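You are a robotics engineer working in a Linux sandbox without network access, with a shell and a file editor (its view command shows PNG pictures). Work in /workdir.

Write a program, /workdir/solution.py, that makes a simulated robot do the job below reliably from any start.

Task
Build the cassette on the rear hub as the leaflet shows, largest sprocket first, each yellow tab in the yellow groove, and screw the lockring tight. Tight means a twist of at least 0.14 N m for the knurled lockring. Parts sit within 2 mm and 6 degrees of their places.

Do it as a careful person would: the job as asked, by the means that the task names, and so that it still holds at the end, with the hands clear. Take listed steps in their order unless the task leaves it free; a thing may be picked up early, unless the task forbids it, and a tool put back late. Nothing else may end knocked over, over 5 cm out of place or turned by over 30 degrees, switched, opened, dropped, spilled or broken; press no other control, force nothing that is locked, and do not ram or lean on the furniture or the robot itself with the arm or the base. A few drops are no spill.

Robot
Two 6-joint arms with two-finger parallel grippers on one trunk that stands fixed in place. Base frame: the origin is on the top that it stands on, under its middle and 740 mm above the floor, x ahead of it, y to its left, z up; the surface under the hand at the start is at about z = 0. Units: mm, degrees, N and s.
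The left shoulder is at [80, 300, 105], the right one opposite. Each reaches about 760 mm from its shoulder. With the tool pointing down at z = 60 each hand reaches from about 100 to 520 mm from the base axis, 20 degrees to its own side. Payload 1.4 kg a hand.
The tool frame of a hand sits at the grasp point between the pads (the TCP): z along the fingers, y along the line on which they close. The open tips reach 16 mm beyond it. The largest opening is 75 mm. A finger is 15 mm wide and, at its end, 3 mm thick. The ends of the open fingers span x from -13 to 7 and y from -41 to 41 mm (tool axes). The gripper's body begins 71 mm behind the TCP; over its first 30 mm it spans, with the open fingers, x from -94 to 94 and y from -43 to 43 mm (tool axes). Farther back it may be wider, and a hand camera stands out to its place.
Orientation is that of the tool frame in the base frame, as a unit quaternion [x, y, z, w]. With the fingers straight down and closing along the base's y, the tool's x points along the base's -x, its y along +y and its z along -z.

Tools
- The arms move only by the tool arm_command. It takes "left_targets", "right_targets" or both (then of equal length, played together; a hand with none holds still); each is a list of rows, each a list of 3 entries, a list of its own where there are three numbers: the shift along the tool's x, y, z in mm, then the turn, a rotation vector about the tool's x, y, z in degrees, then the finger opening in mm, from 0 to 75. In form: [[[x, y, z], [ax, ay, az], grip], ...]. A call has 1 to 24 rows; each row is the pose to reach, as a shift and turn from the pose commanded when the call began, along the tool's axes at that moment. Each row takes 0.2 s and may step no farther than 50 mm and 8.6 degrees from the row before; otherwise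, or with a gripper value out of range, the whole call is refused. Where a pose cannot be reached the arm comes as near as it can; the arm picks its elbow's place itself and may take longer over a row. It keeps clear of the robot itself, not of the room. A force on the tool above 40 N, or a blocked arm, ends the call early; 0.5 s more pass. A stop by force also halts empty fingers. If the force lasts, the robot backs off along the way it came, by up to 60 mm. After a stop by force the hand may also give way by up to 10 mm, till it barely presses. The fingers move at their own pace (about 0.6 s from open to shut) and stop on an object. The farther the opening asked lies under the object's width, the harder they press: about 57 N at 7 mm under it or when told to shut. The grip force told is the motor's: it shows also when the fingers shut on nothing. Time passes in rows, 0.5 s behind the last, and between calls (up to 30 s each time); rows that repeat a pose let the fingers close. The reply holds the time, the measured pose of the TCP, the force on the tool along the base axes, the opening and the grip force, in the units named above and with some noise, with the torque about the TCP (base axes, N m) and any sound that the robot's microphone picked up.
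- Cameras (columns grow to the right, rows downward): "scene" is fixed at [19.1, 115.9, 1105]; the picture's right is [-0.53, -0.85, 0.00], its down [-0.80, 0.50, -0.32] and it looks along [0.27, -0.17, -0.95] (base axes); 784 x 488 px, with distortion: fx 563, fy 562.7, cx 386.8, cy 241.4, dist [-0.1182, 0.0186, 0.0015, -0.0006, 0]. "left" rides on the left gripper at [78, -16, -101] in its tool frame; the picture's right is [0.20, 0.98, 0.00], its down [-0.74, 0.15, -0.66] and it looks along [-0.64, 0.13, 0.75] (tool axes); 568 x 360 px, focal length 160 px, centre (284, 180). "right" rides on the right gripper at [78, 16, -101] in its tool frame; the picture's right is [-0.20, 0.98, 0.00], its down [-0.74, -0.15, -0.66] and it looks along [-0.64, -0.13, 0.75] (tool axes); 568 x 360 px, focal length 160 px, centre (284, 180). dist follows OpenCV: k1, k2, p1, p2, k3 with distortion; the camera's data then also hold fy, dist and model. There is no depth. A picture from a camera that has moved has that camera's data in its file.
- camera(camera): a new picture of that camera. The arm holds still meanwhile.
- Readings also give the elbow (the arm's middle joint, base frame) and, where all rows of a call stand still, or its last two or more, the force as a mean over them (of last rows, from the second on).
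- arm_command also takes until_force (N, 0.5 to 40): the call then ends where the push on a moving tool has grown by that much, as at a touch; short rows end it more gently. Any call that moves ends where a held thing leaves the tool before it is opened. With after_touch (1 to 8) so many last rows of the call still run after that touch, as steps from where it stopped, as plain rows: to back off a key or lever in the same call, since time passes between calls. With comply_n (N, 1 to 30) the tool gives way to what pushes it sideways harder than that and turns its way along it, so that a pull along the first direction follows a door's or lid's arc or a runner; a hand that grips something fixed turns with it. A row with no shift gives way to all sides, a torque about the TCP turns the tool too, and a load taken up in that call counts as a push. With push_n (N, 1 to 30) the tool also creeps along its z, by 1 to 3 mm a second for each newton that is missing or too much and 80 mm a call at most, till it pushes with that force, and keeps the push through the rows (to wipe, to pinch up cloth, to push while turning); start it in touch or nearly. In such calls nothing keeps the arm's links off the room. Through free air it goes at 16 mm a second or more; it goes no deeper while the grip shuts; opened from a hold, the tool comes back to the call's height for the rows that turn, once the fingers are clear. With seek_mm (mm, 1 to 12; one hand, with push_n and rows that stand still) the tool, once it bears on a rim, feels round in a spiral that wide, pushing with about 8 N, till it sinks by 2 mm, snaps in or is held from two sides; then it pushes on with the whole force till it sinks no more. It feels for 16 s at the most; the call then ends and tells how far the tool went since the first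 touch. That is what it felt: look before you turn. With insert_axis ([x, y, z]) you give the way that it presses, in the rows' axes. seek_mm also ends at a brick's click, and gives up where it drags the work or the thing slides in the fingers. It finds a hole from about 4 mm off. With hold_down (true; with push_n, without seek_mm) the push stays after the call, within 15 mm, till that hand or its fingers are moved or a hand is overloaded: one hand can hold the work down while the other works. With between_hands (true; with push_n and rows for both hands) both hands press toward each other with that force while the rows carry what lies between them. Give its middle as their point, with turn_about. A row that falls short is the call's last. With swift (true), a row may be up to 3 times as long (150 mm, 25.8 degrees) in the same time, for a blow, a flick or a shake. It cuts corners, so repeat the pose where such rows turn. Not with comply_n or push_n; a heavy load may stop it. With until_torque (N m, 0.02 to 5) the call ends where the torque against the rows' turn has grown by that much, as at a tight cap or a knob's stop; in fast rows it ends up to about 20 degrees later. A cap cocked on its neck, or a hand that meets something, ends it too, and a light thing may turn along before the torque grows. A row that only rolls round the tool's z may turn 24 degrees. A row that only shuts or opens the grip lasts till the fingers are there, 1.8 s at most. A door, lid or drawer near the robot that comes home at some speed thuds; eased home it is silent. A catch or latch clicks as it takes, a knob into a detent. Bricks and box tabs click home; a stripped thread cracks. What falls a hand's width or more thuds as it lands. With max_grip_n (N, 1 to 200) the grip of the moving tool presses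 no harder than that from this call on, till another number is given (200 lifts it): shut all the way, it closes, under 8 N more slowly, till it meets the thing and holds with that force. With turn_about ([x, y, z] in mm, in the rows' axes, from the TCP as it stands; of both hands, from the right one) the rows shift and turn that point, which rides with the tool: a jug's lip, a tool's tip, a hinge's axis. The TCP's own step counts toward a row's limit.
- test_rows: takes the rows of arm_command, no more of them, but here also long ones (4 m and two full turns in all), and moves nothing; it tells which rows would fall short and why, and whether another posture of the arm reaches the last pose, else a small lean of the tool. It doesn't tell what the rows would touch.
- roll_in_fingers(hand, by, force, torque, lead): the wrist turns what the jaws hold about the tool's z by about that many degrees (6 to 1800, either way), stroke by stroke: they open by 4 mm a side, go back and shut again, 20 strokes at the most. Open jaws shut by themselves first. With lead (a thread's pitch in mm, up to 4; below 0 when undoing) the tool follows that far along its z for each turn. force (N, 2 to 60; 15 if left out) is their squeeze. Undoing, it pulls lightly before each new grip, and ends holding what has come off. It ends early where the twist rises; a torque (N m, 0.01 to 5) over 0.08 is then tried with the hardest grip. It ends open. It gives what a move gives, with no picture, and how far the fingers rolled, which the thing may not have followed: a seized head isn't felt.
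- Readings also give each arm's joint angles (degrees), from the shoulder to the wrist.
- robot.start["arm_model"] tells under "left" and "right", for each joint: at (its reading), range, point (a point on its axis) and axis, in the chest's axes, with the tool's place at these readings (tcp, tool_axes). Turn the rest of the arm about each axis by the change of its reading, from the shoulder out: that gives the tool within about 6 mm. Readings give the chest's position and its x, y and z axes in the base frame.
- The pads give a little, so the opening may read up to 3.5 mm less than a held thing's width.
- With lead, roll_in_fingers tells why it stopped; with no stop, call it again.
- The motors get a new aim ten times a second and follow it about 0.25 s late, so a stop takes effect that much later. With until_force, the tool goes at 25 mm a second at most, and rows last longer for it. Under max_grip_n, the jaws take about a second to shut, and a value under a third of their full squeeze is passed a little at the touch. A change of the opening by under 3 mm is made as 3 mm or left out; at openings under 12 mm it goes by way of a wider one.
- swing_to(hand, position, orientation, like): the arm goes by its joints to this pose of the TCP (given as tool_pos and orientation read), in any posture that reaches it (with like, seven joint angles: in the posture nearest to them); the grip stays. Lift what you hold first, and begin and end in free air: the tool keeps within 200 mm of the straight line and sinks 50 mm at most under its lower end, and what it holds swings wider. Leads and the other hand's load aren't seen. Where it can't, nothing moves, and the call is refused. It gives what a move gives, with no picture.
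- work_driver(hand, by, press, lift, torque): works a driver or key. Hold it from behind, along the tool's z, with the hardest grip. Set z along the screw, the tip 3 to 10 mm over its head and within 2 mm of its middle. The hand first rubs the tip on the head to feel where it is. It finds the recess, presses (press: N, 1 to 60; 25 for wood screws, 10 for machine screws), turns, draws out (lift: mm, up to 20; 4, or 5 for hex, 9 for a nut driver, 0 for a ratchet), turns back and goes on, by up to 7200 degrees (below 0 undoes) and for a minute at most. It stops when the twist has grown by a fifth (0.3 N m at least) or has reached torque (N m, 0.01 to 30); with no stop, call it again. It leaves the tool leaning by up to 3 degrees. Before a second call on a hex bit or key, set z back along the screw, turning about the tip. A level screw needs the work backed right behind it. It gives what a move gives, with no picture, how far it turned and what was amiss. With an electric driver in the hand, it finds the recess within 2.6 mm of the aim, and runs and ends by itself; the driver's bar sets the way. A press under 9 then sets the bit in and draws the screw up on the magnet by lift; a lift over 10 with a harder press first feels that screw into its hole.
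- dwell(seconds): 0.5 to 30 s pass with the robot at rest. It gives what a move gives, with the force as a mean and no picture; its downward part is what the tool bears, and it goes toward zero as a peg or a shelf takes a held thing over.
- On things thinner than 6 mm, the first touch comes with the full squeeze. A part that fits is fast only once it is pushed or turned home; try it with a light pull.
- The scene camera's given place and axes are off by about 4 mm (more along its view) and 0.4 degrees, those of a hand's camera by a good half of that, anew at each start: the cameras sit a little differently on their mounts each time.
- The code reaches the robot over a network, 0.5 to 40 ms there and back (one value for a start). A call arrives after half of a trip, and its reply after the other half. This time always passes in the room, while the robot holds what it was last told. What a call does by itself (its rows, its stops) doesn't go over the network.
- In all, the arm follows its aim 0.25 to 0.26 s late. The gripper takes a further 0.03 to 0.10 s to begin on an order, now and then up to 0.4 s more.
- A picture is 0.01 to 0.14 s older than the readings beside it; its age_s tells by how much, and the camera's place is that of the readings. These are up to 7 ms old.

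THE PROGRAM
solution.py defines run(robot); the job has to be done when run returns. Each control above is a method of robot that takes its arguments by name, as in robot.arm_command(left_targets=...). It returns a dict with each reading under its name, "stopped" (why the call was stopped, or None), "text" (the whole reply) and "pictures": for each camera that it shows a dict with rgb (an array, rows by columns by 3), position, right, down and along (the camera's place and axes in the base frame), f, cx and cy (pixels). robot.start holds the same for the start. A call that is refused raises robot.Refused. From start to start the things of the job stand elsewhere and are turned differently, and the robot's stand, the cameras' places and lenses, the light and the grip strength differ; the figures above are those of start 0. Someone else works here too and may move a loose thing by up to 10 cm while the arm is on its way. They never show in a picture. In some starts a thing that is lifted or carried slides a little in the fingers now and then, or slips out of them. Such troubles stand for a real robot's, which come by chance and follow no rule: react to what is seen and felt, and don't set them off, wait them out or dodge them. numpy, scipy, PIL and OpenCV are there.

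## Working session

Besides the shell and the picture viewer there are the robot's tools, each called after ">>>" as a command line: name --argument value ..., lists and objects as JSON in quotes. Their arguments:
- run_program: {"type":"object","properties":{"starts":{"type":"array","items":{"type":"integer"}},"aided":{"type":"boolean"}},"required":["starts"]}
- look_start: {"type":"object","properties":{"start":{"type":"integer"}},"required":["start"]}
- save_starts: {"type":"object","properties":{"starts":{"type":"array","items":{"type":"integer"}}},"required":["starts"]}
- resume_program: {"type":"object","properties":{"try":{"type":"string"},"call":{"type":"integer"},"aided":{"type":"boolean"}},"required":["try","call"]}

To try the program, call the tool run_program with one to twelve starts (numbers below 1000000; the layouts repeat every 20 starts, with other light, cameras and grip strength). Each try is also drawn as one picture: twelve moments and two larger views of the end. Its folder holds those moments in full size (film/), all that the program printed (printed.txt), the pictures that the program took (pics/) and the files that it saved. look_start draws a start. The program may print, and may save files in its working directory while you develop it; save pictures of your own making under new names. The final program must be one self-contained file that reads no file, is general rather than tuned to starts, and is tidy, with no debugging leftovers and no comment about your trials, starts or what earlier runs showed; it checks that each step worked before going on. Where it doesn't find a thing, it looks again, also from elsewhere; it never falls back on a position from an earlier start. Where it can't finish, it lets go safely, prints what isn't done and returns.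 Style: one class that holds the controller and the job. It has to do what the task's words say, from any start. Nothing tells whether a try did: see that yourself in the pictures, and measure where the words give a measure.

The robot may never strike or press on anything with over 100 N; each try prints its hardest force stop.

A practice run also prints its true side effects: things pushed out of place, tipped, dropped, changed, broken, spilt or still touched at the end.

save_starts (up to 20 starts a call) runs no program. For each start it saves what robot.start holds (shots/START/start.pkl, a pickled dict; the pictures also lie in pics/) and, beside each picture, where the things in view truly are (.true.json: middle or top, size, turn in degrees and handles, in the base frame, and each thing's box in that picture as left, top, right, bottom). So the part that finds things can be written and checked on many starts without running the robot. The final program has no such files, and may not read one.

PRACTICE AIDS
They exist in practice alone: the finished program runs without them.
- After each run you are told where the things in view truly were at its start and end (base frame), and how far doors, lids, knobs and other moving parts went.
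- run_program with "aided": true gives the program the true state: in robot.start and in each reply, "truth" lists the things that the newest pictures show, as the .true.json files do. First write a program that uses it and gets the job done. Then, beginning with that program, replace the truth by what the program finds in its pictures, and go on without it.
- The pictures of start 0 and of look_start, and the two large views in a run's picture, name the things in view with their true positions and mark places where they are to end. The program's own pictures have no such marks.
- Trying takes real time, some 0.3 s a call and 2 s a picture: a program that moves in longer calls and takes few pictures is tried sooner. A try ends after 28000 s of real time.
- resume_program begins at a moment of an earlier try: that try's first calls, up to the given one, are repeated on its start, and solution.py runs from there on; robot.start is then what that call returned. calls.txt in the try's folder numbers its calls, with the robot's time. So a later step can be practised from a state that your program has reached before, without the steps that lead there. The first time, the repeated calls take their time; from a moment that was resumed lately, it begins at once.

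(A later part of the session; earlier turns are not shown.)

>>> run_program --starts '[228,229,230,231,234,235,236,239,253,258,245,252]'

```text
start 228: the program ran to its end; ended at 1212 s after 861 calls; force stops 0; side effects: none; picture: runs/065_start228/film.png
truly, at the start (base frame, mm): twenty eight tooth sprocket middle [425.0, 185.0, 17.0], turned -82.0 degrees; cassette spacer middle [226.0, 94.0, 17.0], turned -90.0 degrees; twenty six tooth sprocket middle [428.0, -448.0, 17.0], turned -104.0 degrees; cassette spacer middle [226.0, 19.0, 17.0], turned -90.0 degrees; twenty four tooth sprocket middle [435.0, 40.0, 17.0], turned -85.0 degrees; cassette spacer middle [226.0, -56.0, 17.0], turned -90.0 degrees; twenty two tooth sprocket middle [438.0, -310.0, 17.0], turned -73.0 degrees; cassette spacer middle [226.0, -131.0, 17.0], turned -90.0 degrees; twenty tooth sprocket middle [285.0, 200.0, 17.0], turned -99.0 degrees; cassette spacer middle [226.0, -206.0, 17.0], turned -90.0 degrees; eighteen tooth sprocket middle [295.0, -465.0, 17.0], turned -78.0 degrees; cassette spacer middle [226.0, -281.0, 17.0], turned -90.0 degrees; sixteen tooth sprocket middle [310.0, 85.0, 17.0], turned -96.0 degrees; fourteen tooth sprocket middle [320.0, -358.0, 17.0], turned -106.0 degrees; twelve tooth sprocket middle [320.0, -8.0, 18.0], turned -80.0 degrees; knurled lockring middle [315.0, -274.0, 15.0], turned 150.0 degrees
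truly, at the end (base frame, mm): twenty eight tooth sprocket middle [351.0, -129.0, 106.0], turned -90.0 degrees; twenty six tooth sprocket middle [351.0, -129.0, 110.0], turned -90.0 degrees; twenty four tooth sprocket middle [351.0, -129.0, 114.0], turned -90.0 degrees; twenty two tooth sprocket middle [351.0, -130.0, 119.0], turned -90.0 degrees; twenty tooth sprocket middle [351.0, -129.0, 123.0], turned -90.0 degrees; cassette spacer middle [351.0, -130.0, 125.0], turned -40.0 degrees; eighteen tooth sprocket middle [351.0, -129.0, 127.0], turned -90.0 degrees; cassette spacer middle [351.0, -129.0, 129.0], turned -41.0 degrees; sixteen tooth sprocket middle [351.0, -129.0, 131.0], turned -90.0 degrees; cassette spacer middle [351.0, -130.0, 133.0], turned -89.0 degrees; fourteen tooth sprocket middle [351.0, -130.0, 136.0], turned -90.0 degrees; twelve tooth sprocket middle [351.0, -129.0, 139.0], turned -90.0 degrees; knurled lockring middle [351.0, -129.0, 144.0], turned -177.0 degrees; rear hub middle [351.0, -129.0, 79.0], turned -90.0 degrees; cassette board middle [350.0, -130.0, 8.0], turned -90.0 degrees; green lead middle [286.0, -760.0, 3.0]
106 s: trouble with the 28-tooth sprocket: it has slid in the fingers.
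172 s: the 28-tooth sprocket is in its place.
211 s: the spacer is in its place.
256 s: the 26-tooth sprocket is in its place.
294 s: the spacer is in its place.
379 s: the 24-tooth sprocket is in its place.
415 s: the spacer is in its place.
462 s: the 22-tooth sprocket is in its place.
494 s: the spacer is in its place.
552 s: the 20-tooth sprocket is in its place.
591 s: the spacer is in its place.
627 s: the 18-tooth sprocket is in its place.
660 s: the spacer is in its place.
709 s: the 16-tooth sprocket is in its place.
741 s: the spacer is in its place.
784 s: the 14-tooth sprocket is in its place.
826 s: the 12-tooth sprocket is in its place.
1205 s: the lockring is in its place.
The cassette is built and the lockring is tight.

start 229: the program ran to its end; ended at 1183 s after 806 calls; force stops 0; side effects: none; picture: runs/065_start229/film.png
truly, at the start (base frame, mm): twenty eight tooth sprocket middle [425.0, 285.0, 17.0], turned -82.0 degrees; cassette spacer middle [226.0, 194.0, 17.0], turned -90.0 degrees; twenty six tooth sprocket middle [428.0, -348.0, 17.0], turned -104.0 degrees; cassette spacer middle [226.0, 119.0, 17.0], turned -90.0 degrees; twenty four tooth sprocket middle [435.0, 140.0, 17.0], turned -85.0 degrees; cassette spacer middle [226.0, 44.0, 17.0], turned -90.0 degrees; twenty two tooth sprocket middle [438.0, -210.0, 17.0], turned -73.0 degrees; cassette spacer middle [226.0, -31.0, 17.0], turned -90.0 degrees; twenty tooth sprocket middle [285.0, 300.0, 17.0], turned -99.0 degrees; cassette spacer middle [226.0, -106.0, 17.0], turned -90.0 degrees; eighteen tooth sprocket middle [295.0, -365.0, 17.0], turned -78.0 degrees; cassette spacer middle [226.0, -181.0, 17.0], turned -90.0 degrees; sixteen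 tooth sprocket middle [310.0, 185.0, 17.0], turned -96.0 degrees; cassette spacer middle [226.0, -256.0, 17.0], turned -90.0 degrees; fourteen tooth sprocket middle [320.0, -258.0, 17.0], turned -106.0 degrees; twelve tooth sprocket middle [320.0, 92.0, 18.0], turned -80.0 degrees
truly, at the end (base frame, mm): twenty eight tooth sprocket middle [351.0, -30.0, 106.0], turned -90.0 degrees; twenty six tooth sprocket middle [352.0, -30.0, 110.0], turned -90.0 degrees; twenty four tooth sprocket middle [351.0, -30.0, 114.0], turned -90.0 degrees; twenty two tooth sprocket middle [351.0, -30.0, 119.0], turned -91.0 degrees; twenty tooth sprocket middle [352.0, -31.0, 123.0], turned -90.0 degrees; eighteen tooth sprocket middle [351.0, -31.0, 127.0], turned -90.0 degrees; sixteen tooth sprocket middle [351.0, -30.0, 131.0], turned -90.0 degrees; fourteen tooth sprocket middle [351.0, -30.0, 136.0], turned -89.0 degrees; twelve tooth sprocket middle [351.0, -30.0, 139.0], turned -89.0 degrees; knurled lockring middle [351.0, -30.0, 144.0], turned -54.0 degrees; green lead middle [286.0, -660.0, 3.0]; green plug middle [402.0, -630.0, 7.0], turned -90.0 degrees; green plug middle [402.0, -690.0, 7.0], turned -90.0 degrees; rear hub middle [351.0, -30.0, 79.0], turned -90.0 degrees; red lead middle [286.0, -784.0, 3.0]; cassette board middle [350.0, -30.0, 8.0], turned -90.0 degrees
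136 s: the 28-tooth sprocket is in its place.
171 s: the spacer is in its place.
217 s: the 26-tooth sprocket is in its place.
257 s: the spacer is in its place.
293 s: the 24-tooth sprocket is in its place.
336 s: the spacer is in its place.
402 s: the 22-tooth sprocket is in its place.
437 s: the spacer is in its place.
477 s: the 20-tooth sprocket is in its place.
513 s: the spacer is in its place.
554 s: the 18-tooth sprocket is in its place.
592 s: the spacer is in its place.
637 s: the 16-tooth sprocket is in its place.
673 s: the spacer is in its place.
716 s: the 14-tooth sprocket is in its place.
780 s: the 12-tooth sprocket is in its place.
1176 s: the lockring is in its place.
The cassette is built and the lockring is tight.

start 230: the program ran to its end; ended at 1177 s after 826 calls; force stops 0; side effects: none; picture: runs/065_start230/film.png
truly, at the start (base frame, mm): twenty eight tooth sprocket middle [425.0, 235.0, 17.0], turned -82.0 degrees; cassette spacer middle [226.0, 144.0, 17.0], turned -90.0 degrees; twenty six tooth sprocket middle [428.0, -398.0, 17.0], turned -104.0 degrees; cassette spacer middle [226.0, 69.0, 17.0], turned -90.0 degrees; twenty four tooth sprocket middle [435.0, 90.0, 17.0], turned -85.0 degrees; cassette spacer middle [226.0, -6.0, 17.0], turned -90.0 degrees; twenty two tooth sprocket middle [438.0, -260.0, 17.0], turned -73.0 degrees; cassette spacer middle [226.0, -81.0, 17.0], turned -90.0 degrees; twenty tooth sprocket middle [285.0, 250.0, 17.0], turned -99.0 degrees; cassette spacer middle [226.0, -156.0, 17.0], turned -90.0 degrees; eighteen tooth sprocket middle [295.0, -415.0, 17.0], turned -78.0 degrees; cassette spacer middle [226.0, -231.0, 17.0], turned -90.0 degrees; sixteen tooth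 sprocket middle [310.0, 135.0, 17.0], turned -96.0 degrees; cassette spacer middle [226.0, -306.0, 17.0], turned -90.0 degrees; fourteen tooth sprocket middle [320.0, -308.0, 17.0], turned -106.0 degrees; twelve tooth sprocket middle [320.0, 42.0, 18.0], turned -80.0 degrees
truly, at the end (base frame, mm): twenty eight tooth sprocket middle [351.0, -80.0, 106.0], turned -90.0 degrees; twenty six tooth sprocket middle [351.0, -80.0, 110.0], turned -90.0 degrees; twenty four tooth sprocket middle [351.0, -80.0, 114.0], turned -90.0 degrees; twenty two tooth sprocket middle [351.0, -80.0, 119.0], turned -90.0 degrees; twenty tooth sprocket middle [351.0, -80.0, 123.0], turned -90.0 degrees; cassette spacer middle [351.0, -81.0, 125.0], turned -91.0 degrees; eighteen tooth sprocket middle [351.0, -80.0, 127.0], turned -90.0 degrees; cassette spacer middle [351.0, -80.0, 129.0], turned -43.0 degrees; sixteen tooth sprocket middle [351.0, -80.0, 131.0], turned -90.0 degrees; cassette spacer middle [351.0, -80.0, 133.0], turned -11.0 degrees; fourteen tooth sprocket middle [351.0, -80.0, 136.0], turned -90.0 degrees; twelve tooth sprocket middle [351.0, -80.0, 139.0], turned -90.0 degrees; knurled lockring middle [351.0, -80.0, 144.0], turned -53.0 degrees; green lead middle [286.0, -710.0, 3.0]; rear hub middle [351.0, -80.0, 79.0], turned -90.0 degrees; cassette board middle [350.0, -80.0, 8.0], turned -90.0 degrees
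123 s: the 28-tooth sprocket is in its place.
175 s: the spacer is in its place.
233 s: the 26-tooth sprocket is in its place.
265 s: the spacer is in its place.
307 s: the 24-tooth sprocket is in its place.
346 s: the spacer is in its place.
402 s: the 22-tooth sprocket is in its place.
434 s: the spacer is in its place.
495 s: the 20-tooth sprocket is in its place.
535 s: the spacer is in its place.
580 s: the 18-tooth sprocket is in its place.
614 s: the spacer is in its place.
667 s: the 16-tooth sprocket is in its place.
702 s: the spacer is in its place.
746 s: the 14-tooth sprocket is in its place.
784 s: the 12-tooth sprocket is in its place.
1170 s: the lockring is in its place.
The cassette is built and the lockring is tight.

start 231: the program ran to its end; ended at 1242 s after 877 calls; force stops 0; side effects: none; picture: runs/065_start231/film.png
truly, at the start (base frame, mm): twenty eight tooth sprocket middle [425.0, 285.0, 17.0], turned -82.0 degrees; cassette spacer middle [226.0, 194.0, 17.0], turned -90.0 degrees; twenty six tooth sprocket middle [428.0, -348.0, 17.0], turned -104.0 degrees; cassette spacer middle [226.0, 119.0, 17.0], turned -90.0 degrees; twenty four tooth sprocket middle [435.0, 140.0, 17.0], turned -85.0 degrees; cassette spacer middle [226.0, 44.0, 17.0], turned -90.0 degrees; twenty two tooth sprocket middle [438.0, -210.0, 17.0], turned -73.0 degrees; cassette spacer middle [226.0, -31.0, 17.0], turned -90.0 degrees; twenty tooth sprocket middle [285.0, 300.0, 17.0], turned -99.0 degrees; cassette spacer middle [226.0, -106.0, 17.0], turned -90.0 degrees; eighteen tooth sprocket middle [295.0, -365.0, 17.0], turned -78.0 degrees; cassette spacer middle [226.0, -181.0, 17.0], turned -90.0 degrees; sixteen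 tooth sprocket middle [310.0, 185.0, 17.0], turned -96.0 degrees; cassette spacer middle [226.0, -256.0, 17.0], turned -90.0 degrees; fourteen tooth sprocket middle [320.0, -258.0, 17.0], turned -106.0 degrees; twelve tooth sprocket middle [320.0, 92.0, 18.0], turned -80.0 degrees
truly, at the end (base frame, mm): twenty eight tooth sprocket middle [351.0, -30.0, 106.0], turned -91.0 degrees; twenty six tooth sprocket middle [351.0, -30.0, 110.0], turned -91.0 degrees; twenty four tooth sprocket middle [351.0, -30.0, 114.0], turned -91.0 degrees; twenty two tooth sprocket middle [351.0, -30.0, 119.0], turned -90.0 degrees; twenty tooth sprocket middle [351.0, -30.0, 123.0], turned -90.0 degrees; eighteen tooth sprocket middle [351.0, -30.0, 127.0], turned -90.0 degrees; sixteen tooth sprocket middle [351.0, -30.0, 131.0], turned -90.0 degrees; fourteen tooth sprocket middle [351.0, -30.0, 135.0], turned -89.0 degrees; twelve tooth sprocket middle [351.0, -30.0, 139.0], turned -89.0 degrees; knurled lockring middle [351.0, -30.0, 144.0], turned -163.0 degrees; green lead middle [286.0, -660.0, 3.0]; green plug middle [402.0, -630.0, 7.0], turned -90.0 degrees; green plug middle [402.0, -690.0, 7.0], turned -90.0 degrees; rear hub middle [351.0, -30.0, 79.0], turned -90.0 degrees; cassette board middle [350.0, -30.0, 8.0], turned -90.0 degrees; red plug middle [402.0, -754.0, 7.0], turned -90.0 degrees
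150 s: the 28-tooth sprocket is in its place.
186 s: the spacer is in its place.
233 s: the 26-tooth sprocket is in its place.
278 s: the spacer is in its place.
320 s: the 24-tooth sprocket is in its place.
352 s: the spacer is in its place.
448 s: the 22-tooth sprocket is in its place.
495 s: the spacer is in its place.
559 s: the 20-tooth sprocket is in its place.
603 s: the spacer is in its place.
640 s: the 18-tooth sprocket is in its place.
672 s: the spacer is in its place.
714 s: the 16-tooth sprocket is in its place.
751 s: the spacer is in its place.
790 s: the 14-tooth sprocket is in its place.
833 s: the 12-tooth sprocket is in its place.
1235 s: the lockring is in its place.
The cassette is built and the lockring is tight.

start 234: the program ran to its end; ended at 1378 s after 982 calls; force stops 0; side effects: none; picture: runs/065_start234/film.png
truly, at the start (base frame, mm): twenty eight tooth sprocket middle [425.0, 235.0, 17.0], turned -82.0 degrees; cassette spacer middle [226.0, 144.0, 17.0], turned -90.0 degrees; twenty six tooth sprocket middle [428.0, -398.0, 17.0], turned -104.0 degrees; cassette spacer middle [226.0, 69.0, 17.0], turned -90.0 degrees; twenty four tooth sprocket middle [435.0, 90.0, 17.0], turned -85.0 degrees; cassette spacer middle [226.0, -6.0, 17.0], turned -90.0 degrees; twenty two tooth sprocket middle [438.0, -260.0, 17.0], turned -73.0 degrees; cassette spacer middle [226.0, -81.0, 17.0], turned -90.0 degrees; twenty tooth sprocket middle [285.0, 250.0, 17.0], turned -99.0 degrees; cassette spacer middle [226.0, -156.0, 17.0], turned -90.0 degrees; eighteen tooth sprocket middle [295.0, -415.0, 17.0], turned -78.0 degrees; cassette spacer middle [226.0, -231.0, 17.0], turned -90.0 degrees; sixteen tooth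 sprocket middle [310.0, 135.0, 17.0], turned -96.0 degrees; cassette spacer middle [226.0, -306.0, 17.0], turned -90.0 degrees; fourteen tooth sprocket middle [320.0, -308.0, 17.0], turned -106.0 degrees; twelve tooth sprocket middle [320.0, 42.0, 18.0], turned -80.0 degrees
truly, at the end (base frame, mm): twenty eight tooth sprocket middle [352.0, -80.0, 106.0], turned -90.0 degrees; twenty six tooth sprocket middle [351.0, -80.0, 110.0], turned -90.0 degrees; twenty four tooth sprocket middle [352.0, -80.0, 114.0], turned -90.0 degrees; twenty two tooth sprocket middle [351.0, -80.0, 119.0], turned -90.0 degrees; twenty tooth sprocket middle [352.0, -80.0, 123.0], turned -90.0 degrees; cassette spacer middle [351.0, -81.0, 125.0], turned -93.0 degrees; eighteen tooth sprocket middle [351.0, -80.0, 127.0], turned -90.0 degrees; cassette spacer middle [352.0, -80.0, 129.0], turned -43.0 degrees; sixteen tooth sprocket middle [351.0, -80.0, 131.0], turned -90.0 degrees; cassette spacer middle [352.0, -80.0, 133.0], turned -12.0 degrees; fourteen tooth sprocket middle [351.0, -80.0, 136.0], turned -90.0 degrees; twelve tooth sprocket middle [351.0, -80.0, 139.0], turned -90.0 degrees; knurled lockring middle [351.0, -80.0, 144.0], turned -32.0 degrees; green lead middle [286.0, -710.0, 3.0]; rear hub middle [351.0, -80.0, 79.0], turned -90.0 degrees; cassette board middle [350.0, -80.0, 8.0], turned -90.0 degrees
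108 s: trouble with the 28-tooth sprocket: it has slid in the fingers.
114 s: trouble with the 28-tooth sprocket: it slipped out of the fingers.
230 s: trouble with the 28-tooth sprocket: it did not go onto the splines.
283 s: the 28-tooth sprocket is in its place.
334 s: the spacer is in its place.
394 s: trouble with the 26-tooth sprocket: it has slid in the fingers.
448 s: the 26-tooth sprocket is in its place.
484 s: the spacer is in its place.
539 s: the 24-tooth sprocket is in its place.
579 s: the spacer is in its place.
615 s: the 22-tooth sprocket is in its place.
652 s: the spacer is in its place.
696 s: the 20-tooth sprocket is in its place.
732 s: the spacer is in its place.
768 s: the 18-tooth sprocket is in its place.
799 s: the spacer is in its place.
854 s: the 16-tooth sprocket is in its place.
890 s: the spacer is in its place.
931 s: the 14-tooth sprocket is in its place.
971 s: the 12-tooth sprocket is in its place.
1371 s: the lockring is in its place.
The cassette is built and the lockring is tight.

start 235: the program ran to its end; ended at 1923 s after 1405 calls; force stops 0; side effects: none; picture: runs/065_start235/film.png
truly, at the start (base frame, mm): twenty eight tooth sprocket middle [425.0, 235.0, 17.0], turned -82.0 degrees; cassette spacer middle [226.0, 144.0, 17.0], turned -90.0 degrees; twenty six tooth sprocket middle [428.0, -398.0, 17.0], turned -104.0 degrees; cassette spacer middle [226.0, 69.0, 17.0], turned -90.0 degrees; twenty four tooth sprocket middle [435.0, 90.0, 17.0], turned -85.0 degrees; cassette spacer middle [226.0, -6.0, 17.0], turned -90.0 degrees; twenty two tooth sprocket middle [438.0, -260.0, 17.0], turned -73.0 degrees; cassette spacer middle [226.0, -81.0, 17.0], turned -90.0 degrees; twenty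 tooth sprocket middle [285.0, 250.0, 17.0], turned -99.0 degrees; cassette spacer middle [226.0, -156.0, 17.0], turned -90.0 degrees; eighteen tooth sprocket middle [295.0, -415.0, 17.0], turned -78.0 degrees; cassette spacer middle [226.0, -231.0, 17.0], turned -90.0 degrees; sixteen tooth sprocket middle [310.0, 135.0, 17.0], turned -96.0 degrees; cassette spacer middle [226.0, -306.0, 17.0], turned -90.0 degrees; fourteen tooth sprocket middle [320.0, -308.0, 17.0], turned -106.0 degrees; twelve tooth sprocket middle [320.0, 42.0, 18.0], turned -80.0 degrees
truly, at the end (base frame, mm): twenty eight tooth sprocket middle [353.0, -80.0, 106.0], turned -90.0 degrees; twenty six tooth sprocket middle [353.0, -80.0, 110.0], turned -90.0 degrees; twenty four tooth sprocket middle [353.0, -80.0, 114.0], turned -90.0 degrees; twenty two tooth sprocket middle [353.0, -80.0, 119.0], turned -90.0 degrees; twenty tooth sprocket middle [353.0, -80.0, 123.0], turned -90.0 degrees; cassette spacer middle [353.0, -81.0, 125.0], turned -93.0 degrees; eighteen tooth sprocket middle [353.0, -80.0, 127.0], turned -90.0 degrees; cassette spacer middle [353.0, -81.0, 129.0], turned -55.0 degrees; sixteen tooth sprocket middle [353.0, -80.0, 131.0], turned -90.0 degrees; cassette spacer middle [354.0, -81.0, 133.0], turned -25.0 degrees; fourteen tooth sprocket middle [353.0, -80.0, 136.0], turned -90.0 degrees; twelve tooth sprocket middle [353.0, -80.0, 139.0], turned -90.0 degrees; knurled lockring middle [353.0, -80.0, 144.0], turned -38.0 degrees; green lead middle [286.0, -710.0, 3.0]; rear hub middle [353.0, -80.0, 79.0], turned -90.0 degrees; cassette board middle [351.0, -80.0, 8.0], turned -90.0 degrees
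165 s: trouble with the 28-tooth sprocket: it did not go onto the splines.
278 s: the 28-tooth sprocket is in its place.
328 s: the spacer is in its place.
434 s: trouble with the 26-tooth sprocket: it did not go onto the splines.
489 s: trouble with the 26-tooth sprocket: it has slid in the fingers.
587 s: trouble with the 26-tooth sprocket: it did not go onto the splines.
638 s: the 26-tooth sprocket is in its place.
671 s: the spacer is in its place.
740 s: the 24-tooth sprocket is in its place.
784 s: the spacer is in its place.
999 s: the 22-tooth sprocket is in its place.
1040 s: the spacer is in its place.
1113 s: the 20-tooth sprocket is in its place.
1151 s: the spacer is in its place.
1229 s: trouble with the 18-tooth sprocket: it has slid in the fingers.
1282 s: trouble with the 18-tooth sprocket: it has slid in the fingers.
1332 s: the 18-tooth sprocket is in its place.
1367 s: the spacer is in its place.
1421 s: the 16-tooth sprocket is in its place.
1452 s: the spacer is in its place.
1495 s: the 14-tooth sprocket is in its place.
1537 s: the 12-tooth sprocket is in its place.
1916 s: the lockring is in its place.
The cassette is built and the lockring is tight.

start 236: the program ran to its end; ended at 1144 s after 792 calls; force stops 0; side effects: none; picture: runs/065_start236/film.png
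truly, at the start (base frame, mm): twenty eight tooth sprocket middle [425.0, 235.0, 17.0], turned -82.0 degrees; cassette spacer middle [226.0, 144.0, 17.0], turned -90.0 degrees; twenty six tooth sprocket middle [428.0, -398.0, 17.0], turned -104.0 degrees; cassette spacer middle [226.0, 69.0, 17.0], turned -90.0 degrees; twenty four tooth sprocket middle [435.0, 90.0, 17.0], turned -85.0 degrees; cassette spacer middle [226.0, -6.0, 17.0], turned -90.0 degrees; twenty two tooth sprocket middle [438.0, -260.0, 17.0], turned -73.0 degrees; cassette spacer middle [226.0, -81.0, 17.0], turned -90.0 degrees; twenty tooth sprocket middle [285.0, 250.0, 17.0], turned -99.0 degrees; cassette spacer middle [226.0, -156.0, 17.0], turned -90.0 degrees; eighteen tooth sprocket middle [295.0, -415.0, 17.0], turned -78.0 degrees; cassette spacer middle [226.0, -231.0, 17.0], turned -90.0 degrees; sixteen tooth sprocket middle [310.0, 135.0, 17.0], turned -96.0 degrees; cassette spacer middle [226.0, -306.0, 17.0], turned -90.0 degrees; fourteen tooth sprocket middle [320.0, -308.0, 17.0], turned -106.0 degrees; twelve tooth sprocket middle [320.0, 42.0, 18.0], turned -80.0 degrees
truly, at the end (base frame, mm): twenty eight tooth sprocket middle [351.0, -80.0, 106.0], turned -90.0 degrees; twenty six tooth sprocket middle [351.0, -80.0, 110.0], turned -90.0 degrees; twenty four tooth sprocket middle [351.0, -80.0, 114.0], turned -90.0 degrees; twenty two tooth sprocket middle [351.0, -80.0, 119.0], turned -90.0 degrees; twenty tooth sprocket middle [351.0, -80.0, 123.0], turned -90.0 degrees; cassette spacer middle [351.0, -81.0, 125.0], turned -91.0 degrees; eighteen tooth sprocket middle [351.0, -80.0, 127.0], turned -90.0 degrees; cassette spacer middle [351.0, -80.0, 129.0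], turned -42.0 degrees; sixteen tooth sprocket middle [351.0, -80.0, 131.0], turned -90.0 degrees; cassette spacer middle [352.0, -80.0, 133.0], turned -11.0 degrees; fourteen tooth sprocket middle [351.0, -80.0, 135.0], turned -90.0 degrees; twelve tooth sprocket middle [351.0, -80.0, 139.0], turned -90.0 degrees; knurled lockring middle [351.0, -80.0, 144.0], turned 74.0 degrees; green lead middle [286.0, -710.0, 3.0]; rear hub middle [351.0, -80.0, 79.0], turned -90.0 degrees; cassette board middle [350.0, -80.0, 8.0], turned -90.0 degrees
117 s: the 28-tooth sprocket is in its place.
169 s: the spacer is in its place.
207 s: the 26-tooth sprocket is in its place.
254 s: the spacer is in its place.
319 s: the 24-tooth sprocket is in its place.
363 s: the spacer is in its place.
398 s: the 22-tooth sprocket is in its place.
432 s: the spacer is in its place.
495 s: the 20-tooth sprocket is in its place.
532 s: the spacer is in its place.
565 s: the 18-tooth sprocket is in its place.
602 s: the spacer is in its place.
646 s: the 16-tooth sprocket is in its place.
684 s: the spacer is in its place.
721 s: the 14-tooth sprocket is in its place.
759 s: the 12-tooth sprocket is in its place.
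1137 s: the lockring is in its place.
The cassette is built and the lockring is tight.

start 239: the program ran to its end; ended at 1297 s after 946 calls; force stops 0; side effects: none; picture: runs/065_start239/film.png
truly, at the start (base frame, mm): twenty eight tooth sprocket middle [425.0, 185.0, 17.0], turned -82.0 degrees; cassette spacer middle [226.0, 94.0, 17.0], turned -90.0 degrees; twenty six tooth sprocket middle [428.0, -448.0, 17.0], turned -104.0 degrees; cassette spacer middle [226.0, 19.0, 17.0], turned -90.0 degrees; twenty four tooth sprocket middle [435.0, 40.0, 17.0], turned -85.0 degrees; cassette spacer middle [226.0, -56.0, 17.0], turned -90.0 degrees; twenty two tooth sprocket middle [438.0, -310.0, 17.0], turned -73.0 degrees; cassette spacer middle [226.0, -131.0, 17.0], turned -90.0 degrees; twenty tooth sprocket middle [285.0, 200.0, 17.0], turned -99.0 degrees; cassette spacer middle [226.0, -206.0, 17.0], turned -90.0 degrees; eighteen tooth sprocket middle [295.0, -465.0, 17.0], turned -78.0 degrees; cassette spacer middle [226.0, -281.0, 17.0], turned -90.0 degrees; sixteen tooth sprocket middle [310.0, 85.0, 17.0], turned -96.0 degrees; fourteen tooth sprocket middle [320.0, -358.0, 17.0], turned -106.0 degrees; twelve tooth sprocket middle [320.0, -8.0, 18.0], turned -80.0 degrees; knurled lockring middle [320.0, -255.0, 15.0], turned -90.0 degrees
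truly, at the end (base frame, mm): twenty eight tooth sprocket middle [351.0, -130.0, 106.0], turned -90.0 degrees; twenty six tooth sprocket middle [351.0, -129.0, 110.0], turned -90.0 degrees; twenty four tooth sprocket middle [351.0, -130.0, 114.0], turned -90.0 degrees; twenty two tooth sprocket middle [351.0, -129.0, 119.0], turned -90.0 degrees; twenty tooth sprocket middle [351.0, -130.0, 123.0], turned -90.0 degrees; cassette spacer middle [351.0, -130.0, 125.0], turned -41.0 degrees; eighteen tooth sprocket middle [351.0, -130.0, 127.0], turned -90.0 degrees; cassette spacer middle [352.0, -130.0, 129.0], turned -31.0 degrees; sixteen tooth sprocket middle [351.0, -130.0, 131.0], turned -90.0 degrees; cassette spacer middle [351.0, -130.0, 133.0], turned -90.0 degrees; fourteen tooth sprocket middle [351.0, -130.0, 136.0], turned -90.0 degrees; twelve tooth sprocket middle [351.0, -129.0, 139.0], turned -90.0 degrees; knurled lockring middle [351.0, -130.0, 144.0], turned -61.0 degrees; rear hub middle [351.0, -130.0, 79.0], turned -90.0 degrees; cassette board middle [351.0, -130.0, 8.0], turned -90.0 degrees; green lead middle [286.0, -760.0, 3.0]
127 s: the 28-tooth sprocket is in its place.
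172 s: the spacer is in its place.
228 s: the 26-tooth sprocket is in its place.
263 s: the spacer is in its place.
312 s: the 24-tooth sprocket is in its place.
352 s: the spacer is in its place.
387 s: the 22-tooth sprocket is in its place.
420 s: the spacer is in its place.
479 s: the 20-tooth sprocket is in its place.
516 s: the spacer is in its place.
564 s: the 18-tooth sprocket is in its place.
598 s: the spacer is in its place.
640 s: the 16-tooth sprocket is in its place.
669 s: the spacer is in its place.
710 s: the 14-tooth sprocket is in its place.
820 s: trouble with the 12-tooth sprocket: it did not go onto the splines.
895 s: the 12-tooth sprocket is in its place.
1290 s: the lockring is in its place.
The cassette is built and the lockring is tight.

start 253: the program ran to its end; ended at 1020 s after 711 calls; force stops 0; side effects: none; picture: runs/065_start253/film.png
truly, at the start (base frame, mm): twenty eight tooth sprocket middle [375.0, 135.0, 17.0], turned -82.0 degrees; cassette spacer middle [176.0, 44.0, 17.0], turned -90.0 degrees; twenty six tooth sprocket middle [378.0, -498.0, 17.0], turned -104.0 degrees; cassette spacer middle [176.0, -31.0, 17.0], turned -90.0 degrees; twenty four tooth sprocket middle [385.0, -10.0, 17.0], turned -85.0 degrees; cassette spacer middle [176.0, -106.0, 17.0], turned -90.0 degrees; twenty two tooth sprocket middle [388.0, -360.0, 17.0], turned -73.0 degrees; cassette spacer middle [176.0, -181.0, 17.0], turned -90.0 degrees; twenty tooth sprocket middle [235.0, 150.0, 17.0], turned -99.0 degrees; cassette spacer middle [176.0, -256.0, 17.0], turned -90.0 degrees; eighteen tooth sprocket middle [245.0, -515.0, 17.0], turned -78.0 degrees; cassette spacer middle [176.0, -331.0, 17.0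], turned -90.0 degrees; sixteen tooth sprocket middle [260.0, 35.0, 17.0], turned -96.0 degrees; cassette spacer middle [176.0, -406.0, 17.0], turned -90.0 degrees; fourteen tooth sprocket middle [270.0, -408.0, 17.0], turned -106.0 degrees; twelve tooth sprocket middle [270.0, -58.0, 18.0], turned -80.0 degrees
truly, at the end (base frame, mm): twenty eight tooth sprocket middle [301.0, -180.0, 106.0], turned -90.0 degrees; cassette spacer middle [301.0, -181.0, 108.0], turned -105.0 degrees; twenty six tooth sprocket middle [301.0, -180.0, 110.0], turned -90.0 degrees; cassette spacer middle [300.0, -181.0, 112.0], turned -102.0 degrees; twenty four tooth sprocket middle [301.0, -180.0, 114.0], turned -90.0 degrees; cassette spacer middle [301.0, -181.0, 117.0], turned -105.0 degrees; twenty two tooth sprocket middle [301.0, -180.0, 119.0], turned -90.0 degrees; twenty tooth sprocket middle [301.0, -180.0, 123.0], turned -90.0 degrees; eighteen tooth sprocket middle [301.0, -180.0, 127.0], turned -90.0 degrees; cassette spacer middle [301.0, -181.0, 129.0], turned -4.0 degrees; sixteen tooth sprocket middle [301.0, -180.0, 131.0], turned -90.0 degrees; cassette spacer middle [301.0, -181.0, 133.0], turned -75.0 degrees; fourteen tooth sprocket middle [301.0, -180.0, 136.0], turned -90.0 degrees; twelve tooth sprocket middle [301.0, -180.0, 139.0], turned -90.0 degrees; knurled lockring middle [301.0, -180.0, 144.0], turned -18.0 degrees; rear hub middle [301.0, -180.0, 79.0], turned -90.0 degrees
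113 s: the 28-tooth sprocket is in its place.
147 s: the spacer is in its place.
195 s: the 26-tooth sprocket is in its place.
225 s: the spacer is in its place.
268 s: the 24-tooth sprocket is in its place.
298 s: the spacer is in its place.
332 s: the 22-tooth sprocket is in its place.
366 s: the spacer is in its place.
401 s: the 20-tooth sprocket is in its place.
437 s: the spacer is in its place.
470 s: the 18-tooth sprocket is in its place.
506 s: the spacer is in its place.
550 s: the 16-tooth sprocket is in its place.
579 s: the spacer is in its place.
623 s: the 14-tooth sprocket is in its place.
658 s: the 12-tooth sprocket is in its place.
1013 s: the lockring is in its place.
The cassette is built and the lockring is tight.

start 258: the program ran to its end; ended at 1152 s after 776 calls; force stops 0; side effects: none; picture: runs/065_start258/film.png
truly, at the start (base frame, mm): twenty eight tooth sprocket middle [375.0, 285.0, 17.0], turned -82.0 degrees; cassette spacer middle [176.0, 194.0, 17.0], turned -90.0 degrees; twenty six tooth sprocket middle [378.0, -348.0, 17.0], turned -104.0 degrees; cassette spacer middle [176.0, 119.0, 17.0], turned -90.0 degrees; twenty four tooth sprocket middle [385.0, 140.0, 17.0], turned -85.0 degrees; cassette spacer middle [176.0, 44.0, 17.0], turned -90.0 degrees; twenty two tooth sprocket middle [388.0, -210.0, 17.0], turned -73.0 degrees; cassette spacer middle [176.0, -31.0, 17.0], turned -90.0 degrees; twenty tooth sprocket middle [235.0, 300.0, 17.0], turned -99.0 degrees; cassette spacer middle [176.0, -106.0, 17.0], turned -90.0 degrees; eighteen tooth sprocket middle [245.0, -365.0, 17.0], turned -78.0 degrees; cassette spacer middle [176.0, -181.0, 17.0], turned -90.0 degrees; sixteen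 tooth sprocket middle [260.0, 185.0, 17.0], turned -96.0 degrees; cassette spacer middle [176.0, -256.0, 17.0], turned -90.0 degrees; fourteen tooth sprocket middle [270.0, -258.0, 17.0], turned -106.0 degrees; twelve tooth sprocket middle [270.0, 92.0, 18.0], turned -80.0 degrees
truly, at the end (base frame, mm): twenty eight tooth sprocket middle [301.0, -30.0, 106.0], turned -90.0 degrees; twenty six tooth sprocket middle [302.0, -30.0, 110.0], turned -90.0 degrees; twenty four tooth sprocket middle [302.0, -30.0, 114.0], turned -90.0 degrees; twenty two tooth sprocket middle [301.0, -30.0, 119.0], turned -90.0 degrees; twenty tooth sprocket middle [301.0, -30.0, 123.0], turned -90.0 degrees; eighteen tooth sprocket middle [301.0, -30.0, 127.0], turned -90.0 degrees; sixteen tooth sprocket middle [301.0, -30.0, 131.0], turned -90.0 degrees; fourteen tooth sprocket middle [301.0, -31.0, 136.0], turned -90.0 degrees; twelve tooth sprocket middle [301.0, -31.0, 139.0], turned -90.0 degrees; knurled lockring middle [301.0, -30.0, 144.0], turned 89.0 degrees; green lead middle [236.0, -660.0, 3.0]; green plug middle [352.0, -630.0, 7.0], turned -90.0 degrees; green plug middle [352.0, -690.0, 7.0], turned -90.0 degrees; red plug middle [352.0, -754.0, 7.0], turned -90.0 degrees; rear hub middle [301.0, -30.0, 79.0], turned -90.0 degrees; red lead middle [236.0, -784.0, 3.0]
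113 s: the 28-tooth sprocket is in its place.
151 s: the spacer is in its place.
195 s: the 26-tooth sprocket is in its place.
234 s: the spacer is in its place.
276 s: the 24-tooth sprocket is in its place.
308 s: the spacer is in its place.
353 s: the 22-tooth sprocket is in its place.
390 s: the spacer is in its place.
436 s: the 20-tooth sprocket is in its place.
476 s: the spacer is in its place.
515 s: the 18-tooth sprocket is in its place.
550 s: the spacer is in its place.
615 s: the 16-tooth sprocket is in its place.
653 s: the spacer is in its place.
694 s: the 14-tooth sprocket is in its place.
738 s: the 12-tooth sprocket is in its place.
1144 s: the lockring is in its place.
The cassette is built and the lockring is tight.

start 245: the program ran to its end; ended at 1131 s after 799 calls; force stops 0; side effects: none; picture: runs/065_start245/film.png
truly, at the start (base frame, mm): twenty eight tooth sprocket middle [425.0, 235.0, 17.0], turned -82.0 degrees; cassette spacer middle [226.0, 144.0, 17.0], turned -90.0 degrees; twenty six tooth sprocket middle [428.0, -398.0, 17.0], turned -104.0 degrees; cassette spacer middle [226.0, 69.0, 17.0], turned -90.0 degrees; twenty four tooth sprocket middle [435.0, 90.0, 17.0], turned -85.0 degrees; cassette spacer middle [226.0, -6.0, 17.0], turned -90.0 degrees; twenty two tooth sprocket middle [438.0, -260.0, 17.0], turned -73.0 degrees; cassette spacer middle [226.0, -81.0, 17.0], turned -90.0 degrees; twenty tooth sprocket middle [285.0, 250.0, 17.0], turned -99.0 degrees; cassette spacer middle [226.0, -156.0, 17.0], turned -90.0 degrees; eighteen tooth sprocket middle [295.0, -415.0, 17.0], turned -78.0 degrees; cassette spacer middle [226.0, -231.0, 17.0], turned -90.0 degrees; sixteen tooth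 sprocket middle [310.0, 135.0, 17.0], turned -96.0 degrees; cassette spacer middle [226.0, -306.0, 17.0], turned -90.0 degrees; fourteen tooth sprocket middle [320.0, -308.0, 17.0], turned -106.0 degrees; twelve tooth sprocket middle [320.0, 42.0, 18.0], turned -80.0 degrees
truly, at the end (base frame, mm): twenty eight tooth sprocket middle [351.0, -80.0, 106.0], turned -90.0 degrees; twenty six tooth sprocket middle [351.0, -80.0, 110.0], turned -90.0 degrees; twenty four tooth sprocket middle [351.0, -80.0, 114.0], turned -90.0 degrees; twenty two tooth sprocket middle [351.0, -80.0, 119.0], turned -90.0 degrees; twenty tooth sprocket middle [351.0, -80.0, 123.0], turned -90.0 degrees; cassette spacer middle [351.0, -81.0, 125.0], turned -91.0 degrees; eighteen tooth sprocket middle [351.0, -80.0, 127.0], turned -90.0 degrees; cassette spacer middle [351.0, -80.0, 129.0], turned -43.0 degrees; sixteen tooth sprocket middle [351.0, -80.0, 131.0], turned -90.0 degrees; cassette spacer middle [352.0, -80.0, 133.0], turned -12.0 degrees; fourteen tooth sprocket middle [351.0, -80.0, 136.0], turned -90.0 degrees; twelve tooth sprocket middle [351.0, -80.0, 139.0], turned -90.0 degrees; knurled lockring middle [351.0, -80.0, 144.0], turned -49.0 degrees; green lead middle [286.0, -710.0, 3.0]; rear hub middle [351.0, -80.0, 79.0], turned -90.0 degrees; cassette board middle [350.0, -80.0, 8.0], turned -90.0 degrees
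120 s: the 28-tooth sprocket is in its place.
168 s: the spacer is in its place.
219 s: the 26-tooth sprocket is in its place.
253 s: the spacer is in its place.
313 s: the 24-tooth sprocket is in its place.
363 s: the spacer is in its place.
396 s: the 22-tooth sprocket is in its place.
427 s: the spacer is in its place.
485 s: the 20-tooth sprocket is in its place.
521 s: the spacer is in its place.
557 s: the 18-tooth sprocket is in its place.
587 s: the spacer is in its place.
628 s: the 16-tooth sprocket is in its place.
657 s: the spacer is in its place.
702 s: the 14-tooth sprocket is in its place.
737 s: the 12-tooth sprocket is in its place.
1124 s: the lockring is in its place.
The cassette is built and the lockring is tight.

start 252: the program ran to its end; ended at 1680 s after 1212 calls; force stops 0; side effects: none; picture: runs/065_start252/film.png
truly, at the start (base frame, mm): twenty eight tooth sprocket middle [425.0, 235.0, 17.0], turned -82.0 degrees; cassette spacer middle [226.0, 144.0, 17.0], turned -90.0 degrees; twenty six tooth sprocket middle [428.0, -398.0, 17.0], turned -104.0 degrees; cassette spacer middle [226.0, 69.0, 17.0], turned -90.0 degrees; twenty four tooth sprocket middle [435.0, 90.0, 17.0], turned -85.0 degrees; cassette spacer middle [226.0, -6.0, 17.0], turned -90.0 degrees; twenty two tooth sprocket middle [438.0, -260.0, 17.0], turned -73.0 degrees; cassette spacer middle [226.0, -81.0, 17.0], turned -90.0 degrees; twenty tooth sprocket middle [285.0, 250.0, 17.0], turned -99.0 degrees; cassette spacer middle [226.0, -156.0, 17.0], turned -90.0 degrees; eighteen tooth sprocket middle [295.0, -415.0, 17.0], turned -78.0 degrees; cassette spacer middle [226.0, -231.0, 17.0], turned -90.0 degrees; sixteen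 tooth sprocket middle [310.0, 135.0, 17.0], turned -96.0 degrees; cassette spacer middle [226.0, -306.0, 17.0], turned -90.0 degrees; fourteen tooth sprocket middle [320.0, -308.0, 17.0], turned -106.0 degrees; twelve tooth sprocket middle [320.0, 42.0, 18.0], turned -80.0 degrees
truly, at the end (base frame, mm): twenty eight tooth sprocket middle [353.0, -80.0, 106.0], turned -90.0 degrees; twenty six tooth sprocket middle [353.0, -80.0, 110.0], turned -90.0 degrees; twenty four tooth sprocket middle [353.0, -80.0, 114.0], turned -90.0 degrees; twenty two tooth sprocket middle [353.0, -80.0, 119.0], turned -90.0 degrees; twenty tooth sprocket middle [353.0, -80.0, 123.0], turned -90.0 degrees; cassette spacer middle [353.0, -81.0, 125.0], turned -93.0 degrees; eighteen tooth sprocket middle [353.0, -80.0, 127.0], turned -90.0 degrees; cassette spacer middle [353.0, -80.0, 129.0], turned -52.0 degrees; sixteen tooth sprocket middle [353.0, -80.0, 131.0], turned -90.0 degrees; cassette spacer middle [354.0, -80.0, 133.0], turned -23.0 degrees; fourteen tooth sprocket middle [353.0, -80.0, 136.0], turned -89.0 degrees; twelve tooth sprocket middle [353.0, -80.0, 139.0], turned -89.0 degrees; knurled lockring middle [353.0, -80.0, 144.0], turned -168.0 degrees; green lead middle [286.0, -710.0, 3.0]; rear hub middle [353.0, -80.0, 79.0], turned -90.0 degrees; cassette board middle [351.0, -80.0, 8.0], turned -90.0 degrees
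160 s: trouble with the 28-tooth sprocket: it did not go onto the splines.
285 s: trouble with the 28-tooth sprocket: it did not go onto the splines.
402 s: trouble with the 28-tooth sprocket: it did not go onto the splines.
529 s: trouble with the 28-tooth sprocket: it did not go onto the splines.
601 s: the 28-tooth sprocket is in its place.
656 s: the spacer is in its place.
696 s: the 26-tooth sprocket is in its place.
732 s: the spacer is in its place.
802 s: the 24-tooth sprocket is in its place.
838 s: the spacer is in its place.
874 s: the 22-tooth sprocket is in its place.
910 s: the spacer is in its place.
970 s: the 20-tooth sprocket is in its place.
1010 s: the spacer is in its place.
1050 s: the 18-tooth sprocket is in its place.
1083 s: the spacer is in its place.
1130 s: the 16-tooth sprocket is in its place.
1168 s: the spacer is in its place.
1224 s: the 14-tooth sprocket is in its place.
1266 s: the 12-tooth sprocket is in its place.
1673 s: the lockring is in its place.
The cassette is built and the lockring is tight.
```

```bash
cd /workdir; cmp solution.py old/final_065.py && echo same; ls runs/065_start235 runs/065_start235/film | head -40; tail -22 runs/065_start235/calls.txt | cut -c1-420; cat tmp/p.py
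```

```text
same
runs/065_start235:
calls.txt
film
film.png
pics
printed.txt
solution.py

runs/065_start235/film:
00_0s.png
01_51s.png
02_110s.png
03_175s.png
04_272s.png
05_420s.png
06_645s.png
07_796s.png
08_983s.png
09_1211s.png
10_1570s.png
11_1923s.png
1384 1890.6 s arm_command
1385 1891.3 s arm_command
1386 1893.7 s arm_command
1387 1894.8 s arm_command
1388 1895.5 s arm_command
1389 1897.2 s arm_command
1390 1900.0 s arm_command
1391 1901.5 s arm_command
1392 1904.1 s arm_command
1393 1904.1 s camera
1394 1905.3 s arm_command
1395 1906.0 s arm_command
1396 1907.9 s arm_command
1397 1909.0 s arm_command
1398 1910.1 s arm_command
1399 1911.2 s arm_command
1400 1912.3 s arm_command
1401 1913.5 s arm_command
1402 1914.2 s arm_command
1403 1915.7 s arm_command
1404 1917.6 s arm_command
1405 1922.5 s arm_command
# p.py run start t0 t1 [scale] [cols] [box]: the program's own pictures between two robot times
import sys,glob,json,cv2,numpy as np,re
run,st,t0,t1=int(sys.argv[1]),int(sys.argv[2]),float(sys.argv[3]),float(sys.argv[4]); sc=float(sys.argv[5]) if len(sys.argv)>5 else .6; cols=int(sys.argv[6]) if len(sys.argv)>6 else 4
box=[int(v) for v in sys.argv[7].split(',')] if len(sys.argv)>7 else [0,0,568,360]
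d='runs/%03d_start%d/'%(run,st); C=[l.split() for l in open(d+'calls.txt')]; cam=[(int(c[0]),float(c[1])) for c in C if c[3]=='camera']
F=sorted([f for f in glob.glob(d+'pics/*.png') if '/000_' not in f],key=lambda f:int(f.split('/')[-1].split('_')[0])); assert len(F)==len(cam),(len(F),len(cam))
ims=[]
for f,(n,t) in zip(F,cam):
    if t0<=t<=t1 and (K:=globals().get("K",-1)+1)%int(__import__("os").environ.get("EVERY",1))==0:
        j=json.load(open(f[:-3]+'json')); im=cv2.resize(cv2.imread(f)[box[1]:box[3],box[0]:box[2]],None,fx=sc,fy=sc,interpolation=cv2.INTER_CUBIC if sc>1 else cv2.INTER_AREA)
        cv2.putText(im,'%d %.0fs %s'%(n,t,f.split('/')[-1][:-4]),(3,14),0,.45,(0,255,255),1); ims.append(im); print(n,t,f.split('/')[-1],np.round(j['position']))
while len(ims)%cols: ims.append(ims[0]*0)
cv2.imwrite('tmp/a.png',np.vstack([np.hstack(ims[i:i+cols]) for i in range(0,len(ims),cols)]))
```

View /workdir/runs/065_start235/film.png

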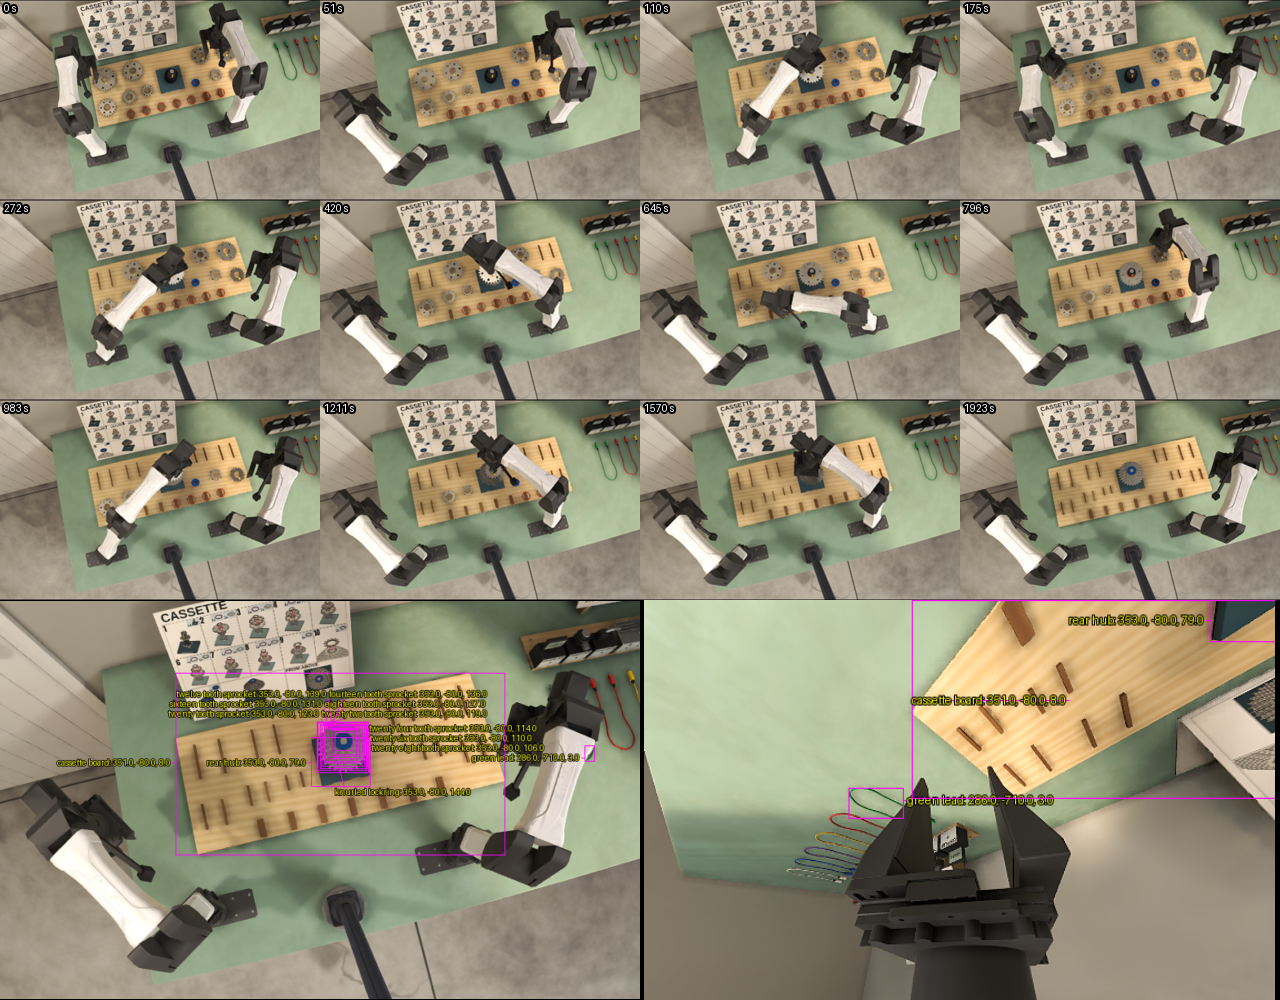

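```bash
cd /workdir; python tmp/p.py 65 235 800 1000 0.55 5 | wc -l; cp tmp/a.png tmp/a235.png; python tmp/p.py 65 234 95 150 0.55 4 | wc -l; cp tmp/a.png tmp/a234.png
```

```text
32
10
```

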